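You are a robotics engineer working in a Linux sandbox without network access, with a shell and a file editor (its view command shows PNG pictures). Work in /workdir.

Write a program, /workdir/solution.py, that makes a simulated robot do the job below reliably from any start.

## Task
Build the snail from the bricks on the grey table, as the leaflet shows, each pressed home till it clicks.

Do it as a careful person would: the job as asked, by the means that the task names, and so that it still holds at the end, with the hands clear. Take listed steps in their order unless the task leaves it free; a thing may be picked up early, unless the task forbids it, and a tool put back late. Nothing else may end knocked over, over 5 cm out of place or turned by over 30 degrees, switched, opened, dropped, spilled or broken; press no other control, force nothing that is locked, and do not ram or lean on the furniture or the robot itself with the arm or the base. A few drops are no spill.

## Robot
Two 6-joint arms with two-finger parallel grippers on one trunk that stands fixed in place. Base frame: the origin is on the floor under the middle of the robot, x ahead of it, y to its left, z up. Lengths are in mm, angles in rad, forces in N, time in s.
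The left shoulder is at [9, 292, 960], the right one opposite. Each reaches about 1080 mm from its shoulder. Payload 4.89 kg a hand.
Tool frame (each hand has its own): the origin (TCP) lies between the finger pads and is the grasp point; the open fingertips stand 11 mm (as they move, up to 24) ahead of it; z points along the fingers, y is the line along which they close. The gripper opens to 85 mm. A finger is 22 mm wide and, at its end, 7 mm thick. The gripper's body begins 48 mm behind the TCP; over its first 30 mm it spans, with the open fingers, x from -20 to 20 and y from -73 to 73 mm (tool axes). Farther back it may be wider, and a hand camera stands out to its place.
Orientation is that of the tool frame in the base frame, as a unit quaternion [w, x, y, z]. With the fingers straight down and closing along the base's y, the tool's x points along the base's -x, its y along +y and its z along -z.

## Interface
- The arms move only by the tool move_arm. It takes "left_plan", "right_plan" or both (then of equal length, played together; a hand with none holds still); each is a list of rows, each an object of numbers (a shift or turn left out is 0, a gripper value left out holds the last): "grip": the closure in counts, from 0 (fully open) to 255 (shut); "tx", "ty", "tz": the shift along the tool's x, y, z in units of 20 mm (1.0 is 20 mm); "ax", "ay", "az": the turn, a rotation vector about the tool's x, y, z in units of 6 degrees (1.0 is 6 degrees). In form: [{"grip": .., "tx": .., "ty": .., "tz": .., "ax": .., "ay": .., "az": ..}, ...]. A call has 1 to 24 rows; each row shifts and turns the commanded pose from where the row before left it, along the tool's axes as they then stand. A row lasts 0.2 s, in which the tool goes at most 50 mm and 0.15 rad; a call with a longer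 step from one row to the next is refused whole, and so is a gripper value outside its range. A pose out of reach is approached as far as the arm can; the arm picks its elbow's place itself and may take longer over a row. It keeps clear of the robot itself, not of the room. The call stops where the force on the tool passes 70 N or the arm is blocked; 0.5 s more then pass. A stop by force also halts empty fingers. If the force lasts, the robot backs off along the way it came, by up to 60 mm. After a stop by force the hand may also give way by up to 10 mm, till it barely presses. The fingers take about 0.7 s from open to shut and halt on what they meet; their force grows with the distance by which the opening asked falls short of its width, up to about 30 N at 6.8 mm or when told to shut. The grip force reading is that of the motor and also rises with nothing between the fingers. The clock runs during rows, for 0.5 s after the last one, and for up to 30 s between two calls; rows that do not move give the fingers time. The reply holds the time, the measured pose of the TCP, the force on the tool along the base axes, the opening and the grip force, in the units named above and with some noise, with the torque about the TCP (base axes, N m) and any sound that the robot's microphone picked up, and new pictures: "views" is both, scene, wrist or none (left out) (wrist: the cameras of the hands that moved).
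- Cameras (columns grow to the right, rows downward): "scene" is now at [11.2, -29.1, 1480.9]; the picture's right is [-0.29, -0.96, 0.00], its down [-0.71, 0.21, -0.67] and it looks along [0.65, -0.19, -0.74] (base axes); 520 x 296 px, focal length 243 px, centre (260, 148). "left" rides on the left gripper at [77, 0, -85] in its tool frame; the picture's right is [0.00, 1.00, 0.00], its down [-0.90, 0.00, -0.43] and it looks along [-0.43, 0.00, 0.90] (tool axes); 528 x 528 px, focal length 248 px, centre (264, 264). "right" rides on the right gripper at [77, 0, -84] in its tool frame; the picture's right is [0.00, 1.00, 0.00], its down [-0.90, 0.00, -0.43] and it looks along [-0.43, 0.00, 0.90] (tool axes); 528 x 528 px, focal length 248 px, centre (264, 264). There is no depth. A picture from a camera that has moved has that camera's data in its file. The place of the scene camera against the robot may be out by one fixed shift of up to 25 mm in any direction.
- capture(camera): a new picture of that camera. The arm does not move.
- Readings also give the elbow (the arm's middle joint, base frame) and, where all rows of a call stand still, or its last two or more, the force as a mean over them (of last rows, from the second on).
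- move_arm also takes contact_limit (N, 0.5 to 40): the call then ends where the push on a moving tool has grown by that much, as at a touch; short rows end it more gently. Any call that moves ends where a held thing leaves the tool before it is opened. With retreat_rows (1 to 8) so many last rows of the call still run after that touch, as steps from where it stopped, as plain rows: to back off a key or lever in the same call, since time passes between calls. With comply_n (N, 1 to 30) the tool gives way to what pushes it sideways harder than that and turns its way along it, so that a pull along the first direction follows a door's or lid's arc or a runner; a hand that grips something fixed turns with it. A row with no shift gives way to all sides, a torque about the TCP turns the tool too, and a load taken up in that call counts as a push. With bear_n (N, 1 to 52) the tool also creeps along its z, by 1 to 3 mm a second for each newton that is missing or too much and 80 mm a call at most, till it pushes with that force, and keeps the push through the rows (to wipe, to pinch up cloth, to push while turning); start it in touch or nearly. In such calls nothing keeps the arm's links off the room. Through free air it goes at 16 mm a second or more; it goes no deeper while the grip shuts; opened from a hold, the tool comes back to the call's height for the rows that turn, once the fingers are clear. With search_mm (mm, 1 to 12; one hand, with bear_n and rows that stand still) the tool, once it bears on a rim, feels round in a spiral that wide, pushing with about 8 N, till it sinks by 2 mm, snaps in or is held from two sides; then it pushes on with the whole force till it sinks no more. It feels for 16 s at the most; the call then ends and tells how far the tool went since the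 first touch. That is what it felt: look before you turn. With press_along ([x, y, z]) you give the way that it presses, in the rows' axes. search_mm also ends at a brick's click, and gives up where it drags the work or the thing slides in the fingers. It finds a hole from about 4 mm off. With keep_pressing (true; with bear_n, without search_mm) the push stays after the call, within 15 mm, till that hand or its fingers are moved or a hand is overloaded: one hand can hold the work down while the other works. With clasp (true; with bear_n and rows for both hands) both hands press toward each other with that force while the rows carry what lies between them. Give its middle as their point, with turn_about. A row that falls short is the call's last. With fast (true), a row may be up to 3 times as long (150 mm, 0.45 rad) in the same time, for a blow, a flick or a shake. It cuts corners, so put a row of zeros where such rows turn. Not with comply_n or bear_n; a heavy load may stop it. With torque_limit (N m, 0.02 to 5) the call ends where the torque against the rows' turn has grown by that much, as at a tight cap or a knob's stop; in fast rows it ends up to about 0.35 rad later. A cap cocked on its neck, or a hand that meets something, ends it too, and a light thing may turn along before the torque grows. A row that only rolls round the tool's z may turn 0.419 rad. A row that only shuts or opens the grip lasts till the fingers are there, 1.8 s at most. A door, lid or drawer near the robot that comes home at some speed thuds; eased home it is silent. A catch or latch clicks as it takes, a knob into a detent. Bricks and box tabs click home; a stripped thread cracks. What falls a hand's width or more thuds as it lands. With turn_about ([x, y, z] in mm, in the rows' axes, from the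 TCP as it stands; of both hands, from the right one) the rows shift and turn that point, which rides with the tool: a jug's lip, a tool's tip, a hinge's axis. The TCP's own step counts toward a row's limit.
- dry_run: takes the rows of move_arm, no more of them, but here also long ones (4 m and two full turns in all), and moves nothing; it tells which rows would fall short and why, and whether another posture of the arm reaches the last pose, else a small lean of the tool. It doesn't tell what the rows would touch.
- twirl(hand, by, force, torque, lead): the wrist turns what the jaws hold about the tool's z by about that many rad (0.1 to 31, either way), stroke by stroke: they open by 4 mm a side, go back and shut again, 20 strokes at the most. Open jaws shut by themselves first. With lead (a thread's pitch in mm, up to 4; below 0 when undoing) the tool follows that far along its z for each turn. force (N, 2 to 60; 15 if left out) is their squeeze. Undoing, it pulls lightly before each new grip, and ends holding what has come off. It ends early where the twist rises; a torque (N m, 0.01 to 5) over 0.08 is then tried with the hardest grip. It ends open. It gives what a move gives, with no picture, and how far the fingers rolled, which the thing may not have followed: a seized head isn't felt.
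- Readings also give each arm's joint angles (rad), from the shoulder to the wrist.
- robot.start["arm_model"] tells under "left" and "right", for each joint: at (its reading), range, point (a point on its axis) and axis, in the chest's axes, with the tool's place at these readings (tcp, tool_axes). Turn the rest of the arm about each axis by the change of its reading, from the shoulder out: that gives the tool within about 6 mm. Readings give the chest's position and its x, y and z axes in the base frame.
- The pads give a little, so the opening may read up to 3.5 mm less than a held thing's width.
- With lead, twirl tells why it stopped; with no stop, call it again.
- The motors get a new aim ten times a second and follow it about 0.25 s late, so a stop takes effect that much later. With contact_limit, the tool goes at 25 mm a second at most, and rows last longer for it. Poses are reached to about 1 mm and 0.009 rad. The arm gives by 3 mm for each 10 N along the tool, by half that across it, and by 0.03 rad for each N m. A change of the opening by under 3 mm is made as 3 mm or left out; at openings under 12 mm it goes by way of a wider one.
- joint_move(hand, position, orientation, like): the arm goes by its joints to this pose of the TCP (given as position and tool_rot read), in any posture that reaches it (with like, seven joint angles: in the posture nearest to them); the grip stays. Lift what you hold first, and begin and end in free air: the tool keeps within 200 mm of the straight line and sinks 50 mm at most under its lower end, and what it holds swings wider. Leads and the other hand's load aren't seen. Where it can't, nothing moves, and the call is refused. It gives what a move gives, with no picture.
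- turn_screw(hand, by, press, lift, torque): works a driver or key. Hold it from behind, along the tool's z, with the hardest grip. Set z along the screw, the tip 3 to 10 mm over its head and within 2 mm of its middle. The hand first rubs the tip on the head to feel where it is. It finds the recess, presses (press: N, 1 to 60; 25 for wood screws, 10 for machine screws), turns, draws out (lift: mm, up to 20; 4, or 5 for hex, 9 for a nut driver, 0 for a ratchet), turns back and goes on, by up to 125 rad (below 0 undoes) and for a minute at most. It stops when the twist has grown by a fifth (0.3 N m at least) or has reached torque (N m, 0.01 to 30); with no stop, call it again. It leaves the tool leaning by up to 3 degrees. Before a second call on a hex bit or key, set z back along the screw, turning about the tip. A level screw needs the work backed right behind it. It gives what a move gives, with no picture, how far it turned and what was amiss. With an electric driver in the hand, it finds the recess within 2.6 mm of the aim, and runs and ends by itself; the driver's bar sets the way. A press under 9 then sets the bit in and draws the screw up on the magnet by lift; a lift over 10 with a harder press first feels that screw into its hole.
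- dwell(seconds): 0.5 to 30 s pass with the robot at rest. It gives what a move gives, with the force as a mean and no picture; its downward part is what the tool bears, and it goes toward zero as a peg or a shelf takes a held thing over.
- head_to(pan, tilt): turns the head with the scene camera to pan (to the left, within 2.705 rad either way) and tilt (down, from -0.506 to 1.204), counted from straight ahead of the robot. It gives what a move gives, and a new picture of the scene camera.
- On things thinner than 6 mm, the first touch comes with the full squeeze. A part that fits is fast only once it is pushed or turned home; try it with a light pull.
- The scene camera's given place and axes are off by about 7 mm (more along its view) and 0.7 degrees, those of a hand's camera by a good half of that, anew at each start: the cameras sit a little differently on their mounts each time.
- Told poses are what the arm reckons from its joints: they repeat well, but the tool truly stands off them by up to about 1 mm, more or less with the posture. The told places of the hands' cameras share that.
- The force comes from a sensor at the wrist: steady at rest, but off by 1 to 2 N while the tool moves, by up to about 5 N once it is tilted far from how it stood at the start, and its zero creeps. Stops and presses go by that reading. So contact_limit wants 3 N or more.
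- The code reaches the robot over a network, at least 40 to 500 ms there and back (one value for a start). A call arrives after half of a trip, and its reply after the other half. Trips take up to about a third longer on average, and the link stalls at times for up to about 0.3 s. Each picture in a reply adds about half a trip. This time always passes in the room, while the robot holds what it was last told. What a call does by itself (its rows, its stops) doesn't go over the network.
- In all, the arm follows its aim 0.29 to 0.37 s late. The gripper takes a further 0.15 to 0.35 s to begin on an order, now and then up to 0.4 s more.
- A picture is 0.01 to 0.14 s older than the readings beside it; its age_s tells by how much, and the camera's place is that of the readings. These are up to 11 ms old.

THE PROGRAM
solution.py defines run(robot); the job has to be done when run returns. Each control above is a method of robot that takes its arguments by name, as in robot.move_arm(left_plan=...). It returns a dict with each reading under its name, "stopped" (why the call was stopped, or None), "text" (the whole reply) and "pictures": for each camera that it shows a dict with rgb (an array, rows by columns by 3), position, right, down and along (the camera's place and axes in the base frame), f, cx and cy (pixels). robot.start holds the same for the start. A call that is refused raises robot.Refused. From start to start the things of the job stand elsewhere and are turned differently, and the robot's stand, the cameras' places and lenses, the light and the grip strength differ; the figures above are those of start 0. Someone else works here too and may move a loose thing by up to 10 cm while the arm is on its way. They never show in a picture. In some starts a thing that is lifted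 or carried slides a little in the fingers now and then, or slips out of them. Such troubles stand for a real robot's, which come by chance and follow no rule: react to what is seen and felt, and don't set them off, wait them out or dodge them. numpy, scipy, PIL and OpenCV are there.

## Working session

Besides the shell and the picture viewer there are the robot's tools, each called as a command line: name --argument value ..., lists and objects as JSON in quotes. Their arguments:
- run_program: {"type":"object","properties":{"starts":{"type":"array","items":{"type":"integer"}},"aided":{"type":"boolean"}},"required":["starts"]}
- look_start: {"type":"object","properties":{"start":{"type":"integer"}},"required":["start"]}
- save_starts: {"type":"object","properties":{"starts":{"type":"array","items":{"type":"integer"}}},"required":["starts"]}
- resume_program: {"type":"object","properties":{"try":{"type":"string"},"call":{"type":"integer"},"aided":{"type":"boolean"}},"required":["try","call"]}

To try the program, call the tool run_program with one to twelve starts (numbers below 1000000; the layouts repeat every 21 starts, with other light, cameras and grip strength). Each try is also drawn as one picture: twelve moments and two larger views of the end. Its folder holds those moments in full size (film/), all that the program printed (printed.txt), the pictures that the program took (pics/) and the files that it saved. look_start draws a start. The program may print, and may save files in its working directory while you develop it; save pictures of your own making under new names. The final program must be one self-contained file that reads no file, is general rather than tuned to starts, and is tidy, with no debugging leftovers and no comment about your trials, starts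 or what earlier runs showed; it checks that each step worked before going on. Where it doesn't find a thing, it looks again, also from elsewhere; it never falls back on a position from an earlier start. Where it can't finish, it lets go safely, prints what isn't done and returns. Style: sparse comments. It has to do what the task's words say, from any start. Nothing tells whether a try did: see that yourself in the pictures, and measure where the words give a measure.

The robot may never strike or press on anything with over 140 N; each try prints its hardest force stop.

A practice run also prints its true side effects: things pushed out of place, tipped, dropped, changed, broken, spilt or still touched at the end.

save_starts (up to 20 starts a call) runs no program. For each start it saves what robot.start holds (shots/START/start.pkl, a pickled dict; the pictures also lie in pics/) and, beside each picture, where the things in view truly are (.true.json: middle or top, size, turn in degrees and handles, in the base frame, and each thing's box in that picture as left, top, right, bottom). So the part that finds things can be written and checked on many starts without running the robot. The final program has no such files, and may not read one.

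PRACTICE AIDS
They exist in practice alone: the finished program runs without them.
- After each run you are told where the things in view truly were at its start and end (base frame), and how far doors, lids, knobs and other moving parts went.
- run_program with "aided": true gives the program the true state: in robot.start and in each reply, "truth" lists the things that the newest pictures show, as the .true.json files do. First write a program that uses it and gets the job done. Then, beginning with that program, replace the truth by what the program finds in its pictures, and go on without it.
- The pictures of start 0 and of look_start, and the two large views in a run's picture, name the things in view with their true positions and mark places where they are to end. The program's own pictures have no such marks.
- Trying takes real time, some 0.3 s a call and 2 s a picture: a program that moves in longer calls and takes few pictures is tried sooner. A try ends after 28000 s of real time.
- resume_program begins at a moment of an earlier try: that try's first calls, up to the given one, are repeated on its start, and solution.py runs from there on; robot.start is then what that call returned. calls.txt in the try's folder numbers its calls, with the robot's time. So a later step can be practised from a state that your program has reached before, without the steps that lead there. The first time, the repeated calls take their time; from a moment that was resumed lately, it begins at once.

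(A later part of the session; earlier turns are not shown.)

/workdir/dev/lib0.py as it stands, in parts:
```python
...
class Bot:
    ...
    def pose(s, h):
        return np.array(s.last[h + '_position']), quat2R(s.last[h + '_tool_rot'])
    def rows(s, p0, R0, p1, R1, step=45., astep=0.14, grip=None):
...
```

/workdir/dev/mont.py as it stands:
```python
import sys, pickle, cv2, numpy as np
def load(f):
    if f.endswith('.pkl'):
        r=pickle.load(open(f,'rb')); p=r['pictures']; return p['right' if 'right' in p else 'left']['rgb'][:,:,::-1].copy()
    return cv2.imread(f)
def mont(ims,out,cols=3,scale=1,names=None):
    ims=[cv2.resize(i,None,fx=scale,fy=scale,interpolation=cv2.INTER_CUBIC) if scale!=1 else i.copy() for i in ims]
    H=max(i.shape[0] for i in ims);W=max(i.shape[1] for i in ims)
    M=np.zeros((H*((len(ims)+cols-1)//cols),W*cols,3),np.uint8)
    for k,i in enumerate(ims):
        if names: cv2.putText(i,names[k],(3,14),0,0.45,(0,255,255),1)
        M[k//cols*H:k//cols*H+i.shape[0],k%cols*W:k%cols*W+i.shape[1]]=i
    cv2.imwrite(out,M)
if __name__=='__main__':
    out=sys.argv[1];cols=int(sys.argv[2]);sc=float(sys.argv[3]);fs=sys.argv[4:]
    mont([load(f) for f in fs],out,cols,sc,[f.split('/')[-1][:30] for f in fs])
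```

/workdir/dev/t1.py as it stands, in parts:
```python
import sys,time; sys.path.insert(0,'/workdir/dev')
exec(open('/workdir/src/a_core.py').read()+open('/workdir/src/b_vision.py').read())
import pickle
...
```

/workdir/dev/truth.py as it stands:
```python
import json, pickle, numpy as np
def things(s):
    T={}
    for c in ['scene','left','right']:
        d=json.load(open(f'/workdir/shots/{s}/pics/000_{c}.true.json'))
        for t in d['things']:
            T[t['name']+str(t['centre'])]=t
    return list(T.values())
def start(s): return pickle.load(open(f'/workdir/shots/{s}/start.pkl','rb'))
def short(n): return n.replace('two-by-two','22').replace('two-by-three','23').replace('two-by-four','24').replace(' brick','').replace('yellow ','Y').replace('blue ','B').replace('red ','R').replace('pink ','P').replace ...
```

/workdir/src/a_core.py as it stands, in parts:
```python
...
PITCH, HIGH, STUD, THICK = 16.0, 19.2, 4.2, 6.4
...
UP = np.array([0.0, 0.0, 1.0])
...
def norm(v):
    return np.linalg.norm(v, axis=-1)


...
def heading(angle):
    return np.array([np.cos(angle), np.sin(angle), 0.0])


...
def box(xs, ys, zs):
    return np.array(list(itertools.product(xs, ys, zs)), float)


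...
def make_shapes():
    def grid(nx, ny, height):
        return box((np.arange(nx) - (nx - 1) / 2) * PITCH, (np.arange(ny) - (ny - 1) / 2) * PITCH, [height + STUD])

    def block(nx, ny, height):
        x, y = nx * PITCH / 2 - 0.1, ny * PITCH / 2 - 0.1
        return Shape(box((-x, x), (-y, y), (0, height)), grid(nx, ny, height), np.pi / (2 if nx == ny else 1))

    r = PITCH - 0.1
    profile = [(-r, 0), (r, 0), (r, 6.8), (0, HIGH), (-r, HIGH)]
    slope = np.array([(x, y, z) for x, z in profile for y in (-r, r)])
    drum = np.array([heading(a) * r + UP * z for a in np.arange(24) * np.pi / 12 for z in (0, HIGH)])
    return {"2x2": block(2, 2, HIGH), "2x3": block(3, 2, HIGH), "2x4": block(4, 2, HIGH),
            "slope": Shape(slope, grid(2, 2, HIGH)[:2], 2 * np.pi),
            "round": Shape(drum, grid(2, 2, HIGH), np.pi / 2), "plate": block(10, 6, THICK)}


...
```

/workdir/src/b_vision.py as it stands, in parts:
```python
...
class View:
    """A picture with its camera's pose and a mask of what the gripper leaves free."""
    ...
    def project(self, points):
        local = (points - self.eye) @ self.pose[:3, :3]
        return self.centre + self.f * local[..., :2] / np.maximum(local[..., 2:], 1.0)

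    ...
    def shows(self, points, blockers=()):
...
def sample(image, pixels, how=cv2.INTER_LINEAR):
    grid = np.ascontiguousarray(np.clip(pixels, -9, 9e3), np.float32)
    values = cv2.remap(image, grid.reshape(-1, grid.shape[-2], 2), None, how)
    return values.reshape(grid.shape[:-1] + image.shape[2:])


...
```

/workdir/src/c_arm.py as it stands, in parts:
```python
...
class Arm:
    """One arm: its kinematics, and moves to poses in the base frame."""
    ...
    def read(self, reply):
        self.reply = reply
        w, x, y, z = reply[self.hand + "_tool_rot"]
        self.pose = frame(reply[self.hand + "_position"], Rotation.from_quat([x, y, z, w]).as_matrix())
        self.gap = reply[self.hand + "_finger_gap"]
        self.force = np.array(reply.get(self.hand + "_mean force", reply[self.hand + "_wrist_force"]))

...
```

View /workdir/pics/m1.png

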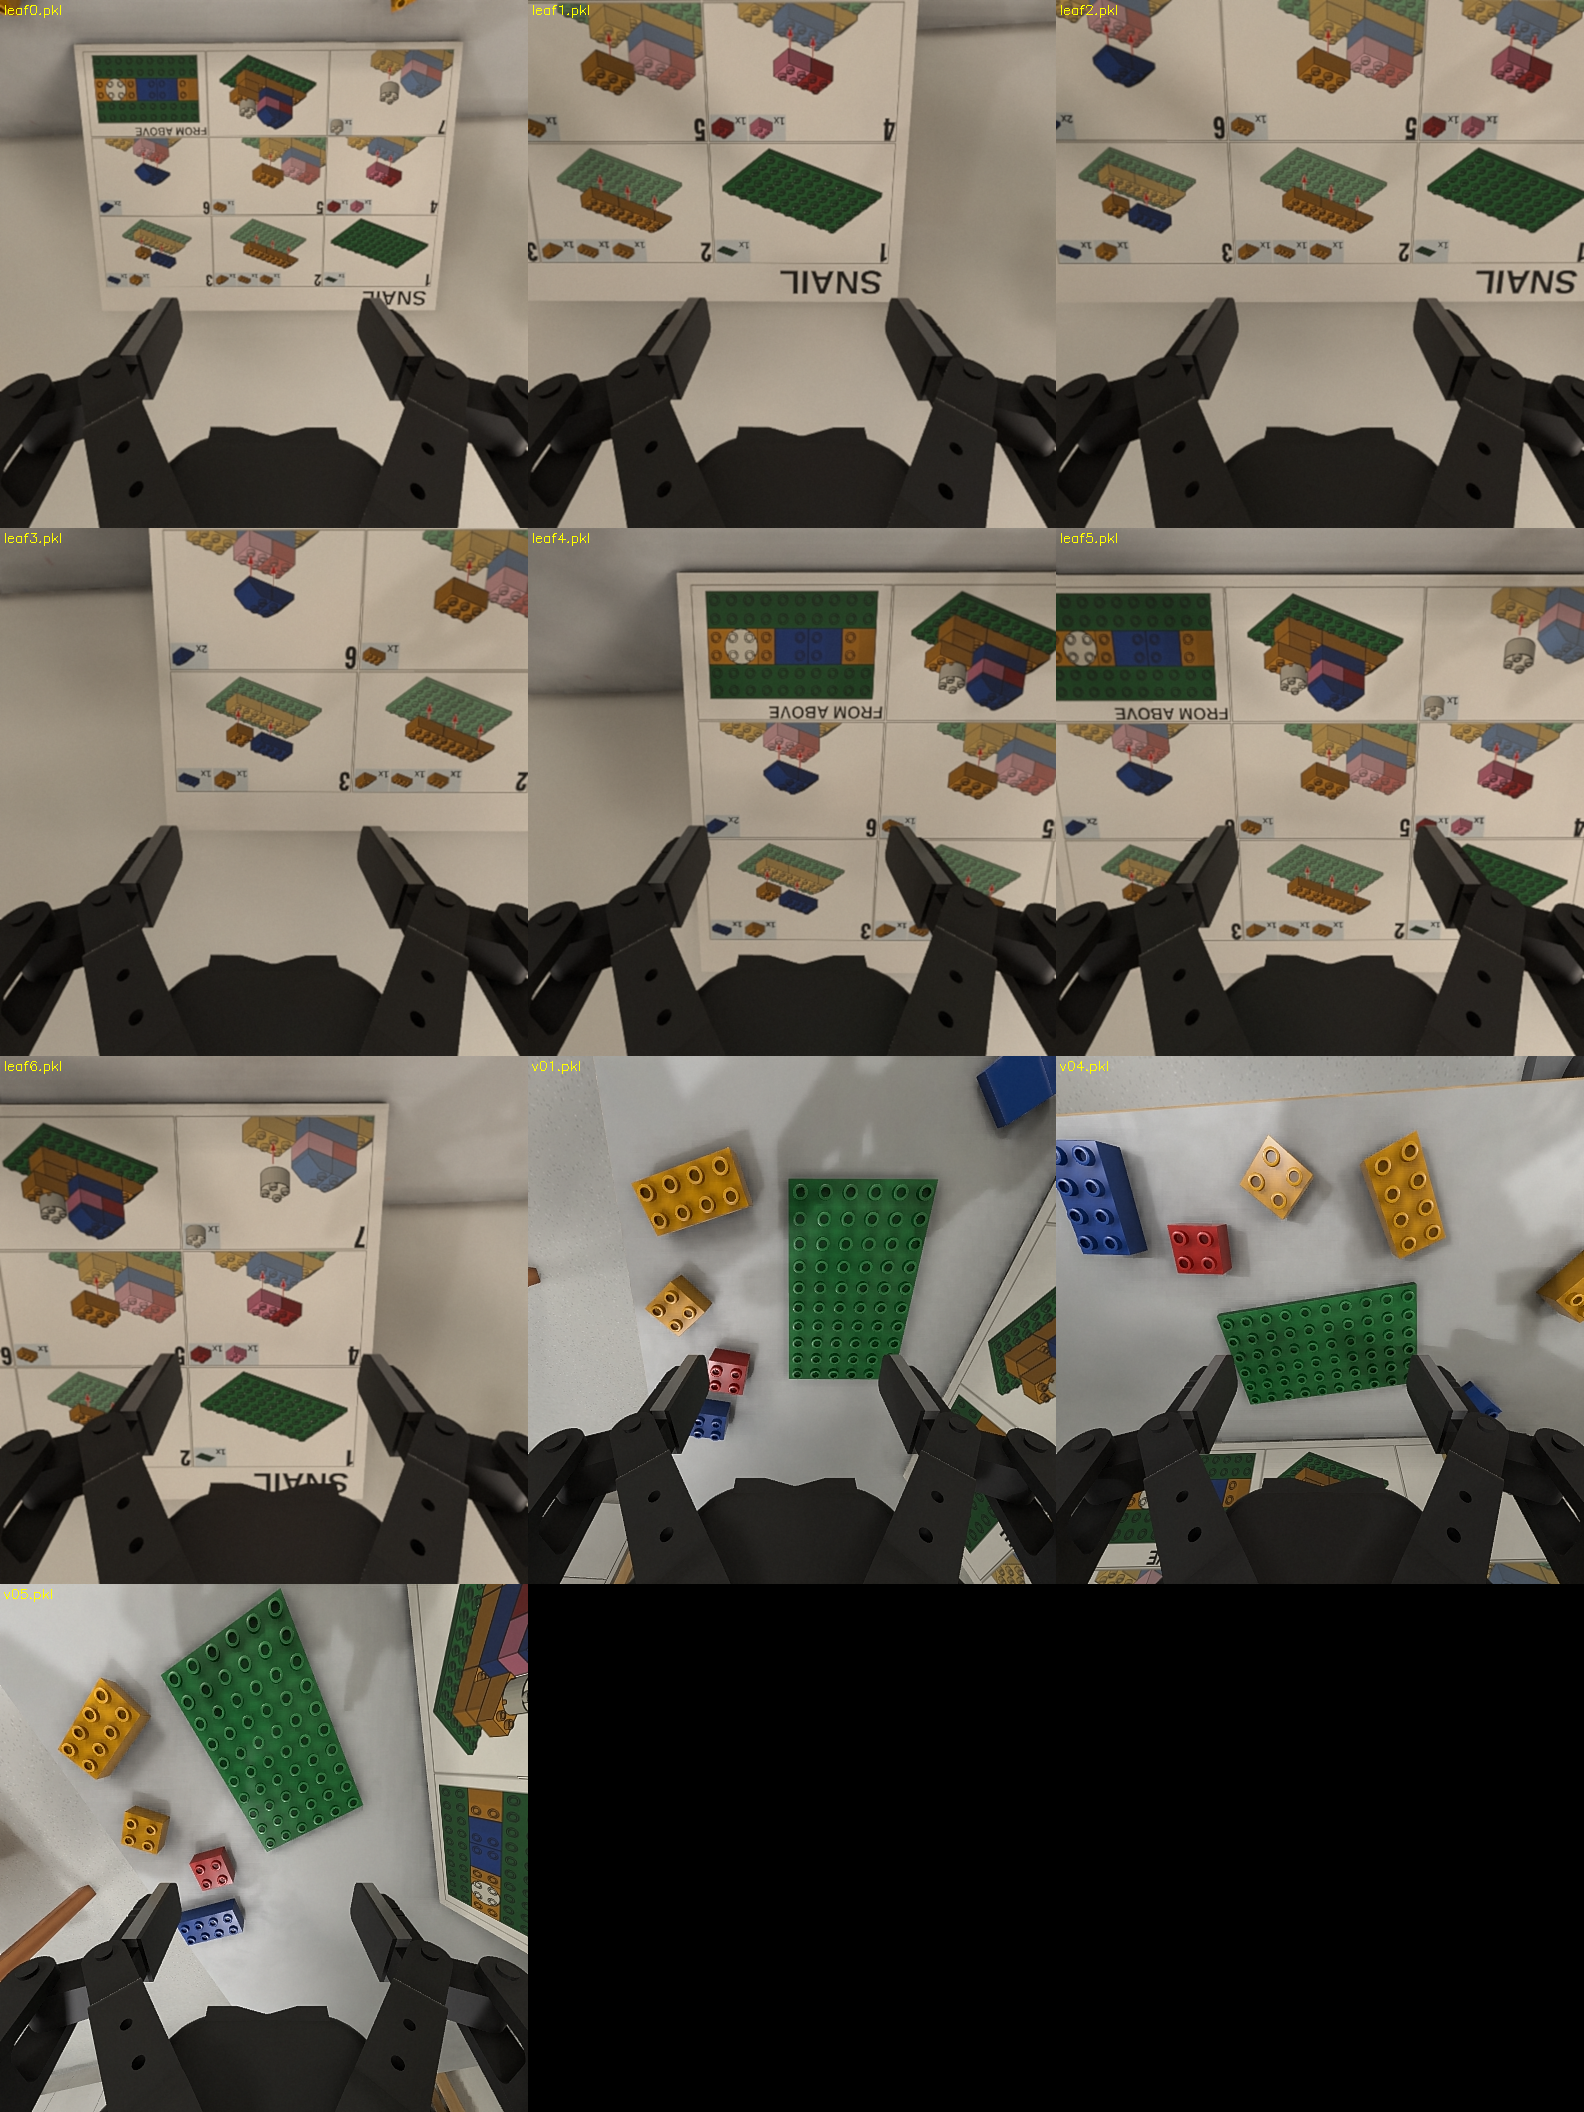

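```bash
cd /workdir; python - <<'EOF'
import re
s=open('src/a_core.py').read()
s=s.replace("x, y = nx * PITCH / 2 - 0.1, ny * PITCH / 2 - 0.1","x, y = nx * PITCH / 2 - 0.4, ny * PITCH / 2 - 0.4").replace("r = PITCH - 0.1","r = PITCH - 0.4").replace("heading(a) * r + UP * z","heading(a) * (r + 0.2) + UP * z")
open('src/a_core.py','w').write(s)
EOF
cat > dev/t4.py <<'EOF'
import sys; sys.path.insert(0,'dev')
exec(open('src/a_core.py').read()+open('src/b_vision.py').read()+open('src/c_arm.py').read())
from truth import *
from mont import mont
np.set_printoptions(precision=2,suppress=True,linewidth=160)
class R: pass
ims=[]; rows={}
for s in range(20):
    r=R(); r.start=start(s); a=Arm(r,'right'); l=Arm(r,'left')
    if s==0: print({k:v for k,v in a.__dict__.items() if k not in('reply','robot','pose','aim')}, l.base,l.offset,l.fore_offset)
    print(s,a.pose[:3,3],l.pose[:3,3],r.start['head pan, tilt'])
    ims.append(r.start['pictures']['scene']['rgb'][:,:,::-1])
    for h,arm in (('right',a),('left',l)):
        v=View(r.start['pictures'][h],np.eye(4),arm.pose,85)
        for t in things(s):
            if 'leaflet' in t['name']: continue
            c=np.array(t['centre'])
            if norm(c-v.eye)>560 or not v.shows(c+box((-20,20),(-20,20),[0])).all(): continue
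            px=v.project(c+box(np.linspace(-7,7,7),np.linspace(-7,7,7),[0])); col=np.median(sample(v.rgb,px),0)
            ring=v.project(np.array([c+heading(q)*50 for q in np.arange(40)*.157])*[1,1,0]+[0,0,740]); g=np.median(sample(v.rgb,ring),0)
            if 'plate' in t['name']: g=np.median(v.rgb[v.free>0],0)
            n=col/g; rows.setdefault(t['name'].split()[0],[]).append(np.r_[cv2.cvtColor(np.float32(n)[None,None],cv2.COLOR_RGB2HSV)[0,0], g/g[1],g[1]])
for k,v in rows.items():
    v=np.array(v); v[:,0]=(v[:,0]+60)%360-60 if k in('red','pink') else v[:,0]; print(k,len(v)); print(np.quantile(v,[0,.1,.5,.9,1],axis=0).T[:3])
print(np.quantile(np.vstack(list(rows.values()))[:,3:],[0,.1,.5,.9,1],axis=0).T)
mont(ims,'pics/m1.png',4,0.9,[str(i) for i in range(20)])
EOF
python dev/t4.py
```

```text
{'hand': 'right', 'gap': 85.2, 'force': array([0., 0., 0.]), 'base': array([  60.1, -420. ,  960. ]), 'upper': np.float64(424.980107702615), 'fore': np.float64(392.04481781583917), 'offset': np.float64(133.96464865612123), 'elbow_offset': np.float64(6.954854069552559), 'fore_offset': np.float64(6.983555035499833), 'link': np.float64(100.02901202512122), 'length': np.float64(242.0702294824502), 'spin_range': np.float64(3.05433)} [ 60.1 420.  960. ] -134.01586754987892 -6.999766336260043
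0 [ 574.8 -423.  1067.3] [ 555.1   76.5 1084.7] [-0.291, 0.831]
1 [ 605.8 -523.5 1002.8] [559.   37.6 986.1] [-0.291, 0.876]
2 [ 550.  -450.8 1071.9] [ 557.1   61.1 1013.2] [-0.311, 0.815]
3 [ 504.6 -487.4  984. ] [ 560.    23.2 1036. ] [-0.377, 0.848]
4 [ 547.3 -490.7 1047.9] [ 556.3   69.7 1060.4] [-0.199, 0.878]
5 [ 426.6 -461.9 1049.9] [ 470.9  -58.3 1009.8] [-0.244, 0.855]
6 [ 388.  -462.3 1044.6] [ 560.4  -17.6 1055.6] [-0.143, 0.871]
7 [ 636.7 -496.2 1039.6] [560.5  -5.  990.8] [-0.33, 0.838]
8 [ 418.7 -431.4 1026. ] [616.4 -42.1 975.7] [-0.358, 0.813]
9 [ 526.4 -564.7 1038.2] [ 560.5   -9.3 1066.3] [-0.689, 0.951]
10 [ 410.  -504.5  986.9] [ 559.2  -40.7 1023.6] [-0.36, 0.846]
11 [ 572.3 -449.  1065.5] [560.3   7.9 983.9] [-0.239, 0.89]
12 [ 487.2 -581.4 1037.1] [ 559.   -43.8 1069.7] [-0.283, 0.801]
13 [ 439.4 -447.5 1052.2] [ 473.   -31.6 1014.8] [-0.396, 0.806]
14 [ 484.4 -427.8  981.2] [ 560.5   10.2 1075.6] [-0.197, 0.852]
15 [ 559.9   29.  1073.4] [523.  545.2 984.9] [0.616, 0.714]
16 [ 505.3 -554.7 1032.8] [560.5  18.1 978.3] [-0.204, 0.796]
17 [ 492.5 -389.9 1052.8] [ 554.8   79.2 1021.2] [-0.253, 0.761]
18 [ 522.6 -553.3 1064. ] [ 558.9   44.6 1085.4] [-0.333, 0.799]
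19 [ 482.  -463.3 1001.5] [ 556.9   64.7 1085.3] [-0.209, 0.85]
green 8
[[135.48 135.67 136.7  138.66 139.17]
 [  0.51   0.53   0.66   0.69   0.69]
 [  0.5    0.51   0.6    0.7    0.71]]
yellow 101
[[ 28.8   33.24  38.55  40.58 155.76]
 [  0.06   0.5    0.86   0.94   0.98]
 [  0.9    0.98   1.04   1.15   1.35]]
pink 29
[[-27.74 -24.71 -22.43 -20.91 274.91]
 [  0.06   0.28   0.39   0.42   0.42]
 [  1.01   1.07   1.13   1.21   1.24]]
blue 41
[[ 50.58 221.14 222.58 227.48 237.36]
 [  0.05   0.44   0.7    0.74   0.78]
 [  0.35   0.69   0.78   0.91   1.  ]]
white 24
[[ 22.72  36.    45.19  87.27 217.49]
 [  0.01   0.02   0.04   0.05   0.34]
 [  1.07   1.08   1.13   1.24   2.33]]
red 7
[[1.81 1.81 1.95 2.25 2.31]
 [0.74 0.76 0.78 0.8  0.8 ]
 [0.7  0.8  0.91 0.97 0.98]]
[[  0.95   0.97   1.03   1.09   1.24]
 [  1.     1.     1.     1.     1.  ]
 [  0.75   0.92   0.96   1.03   1.05]
 [ 84.71 126.2  158.05 192.55 238.63]]
```

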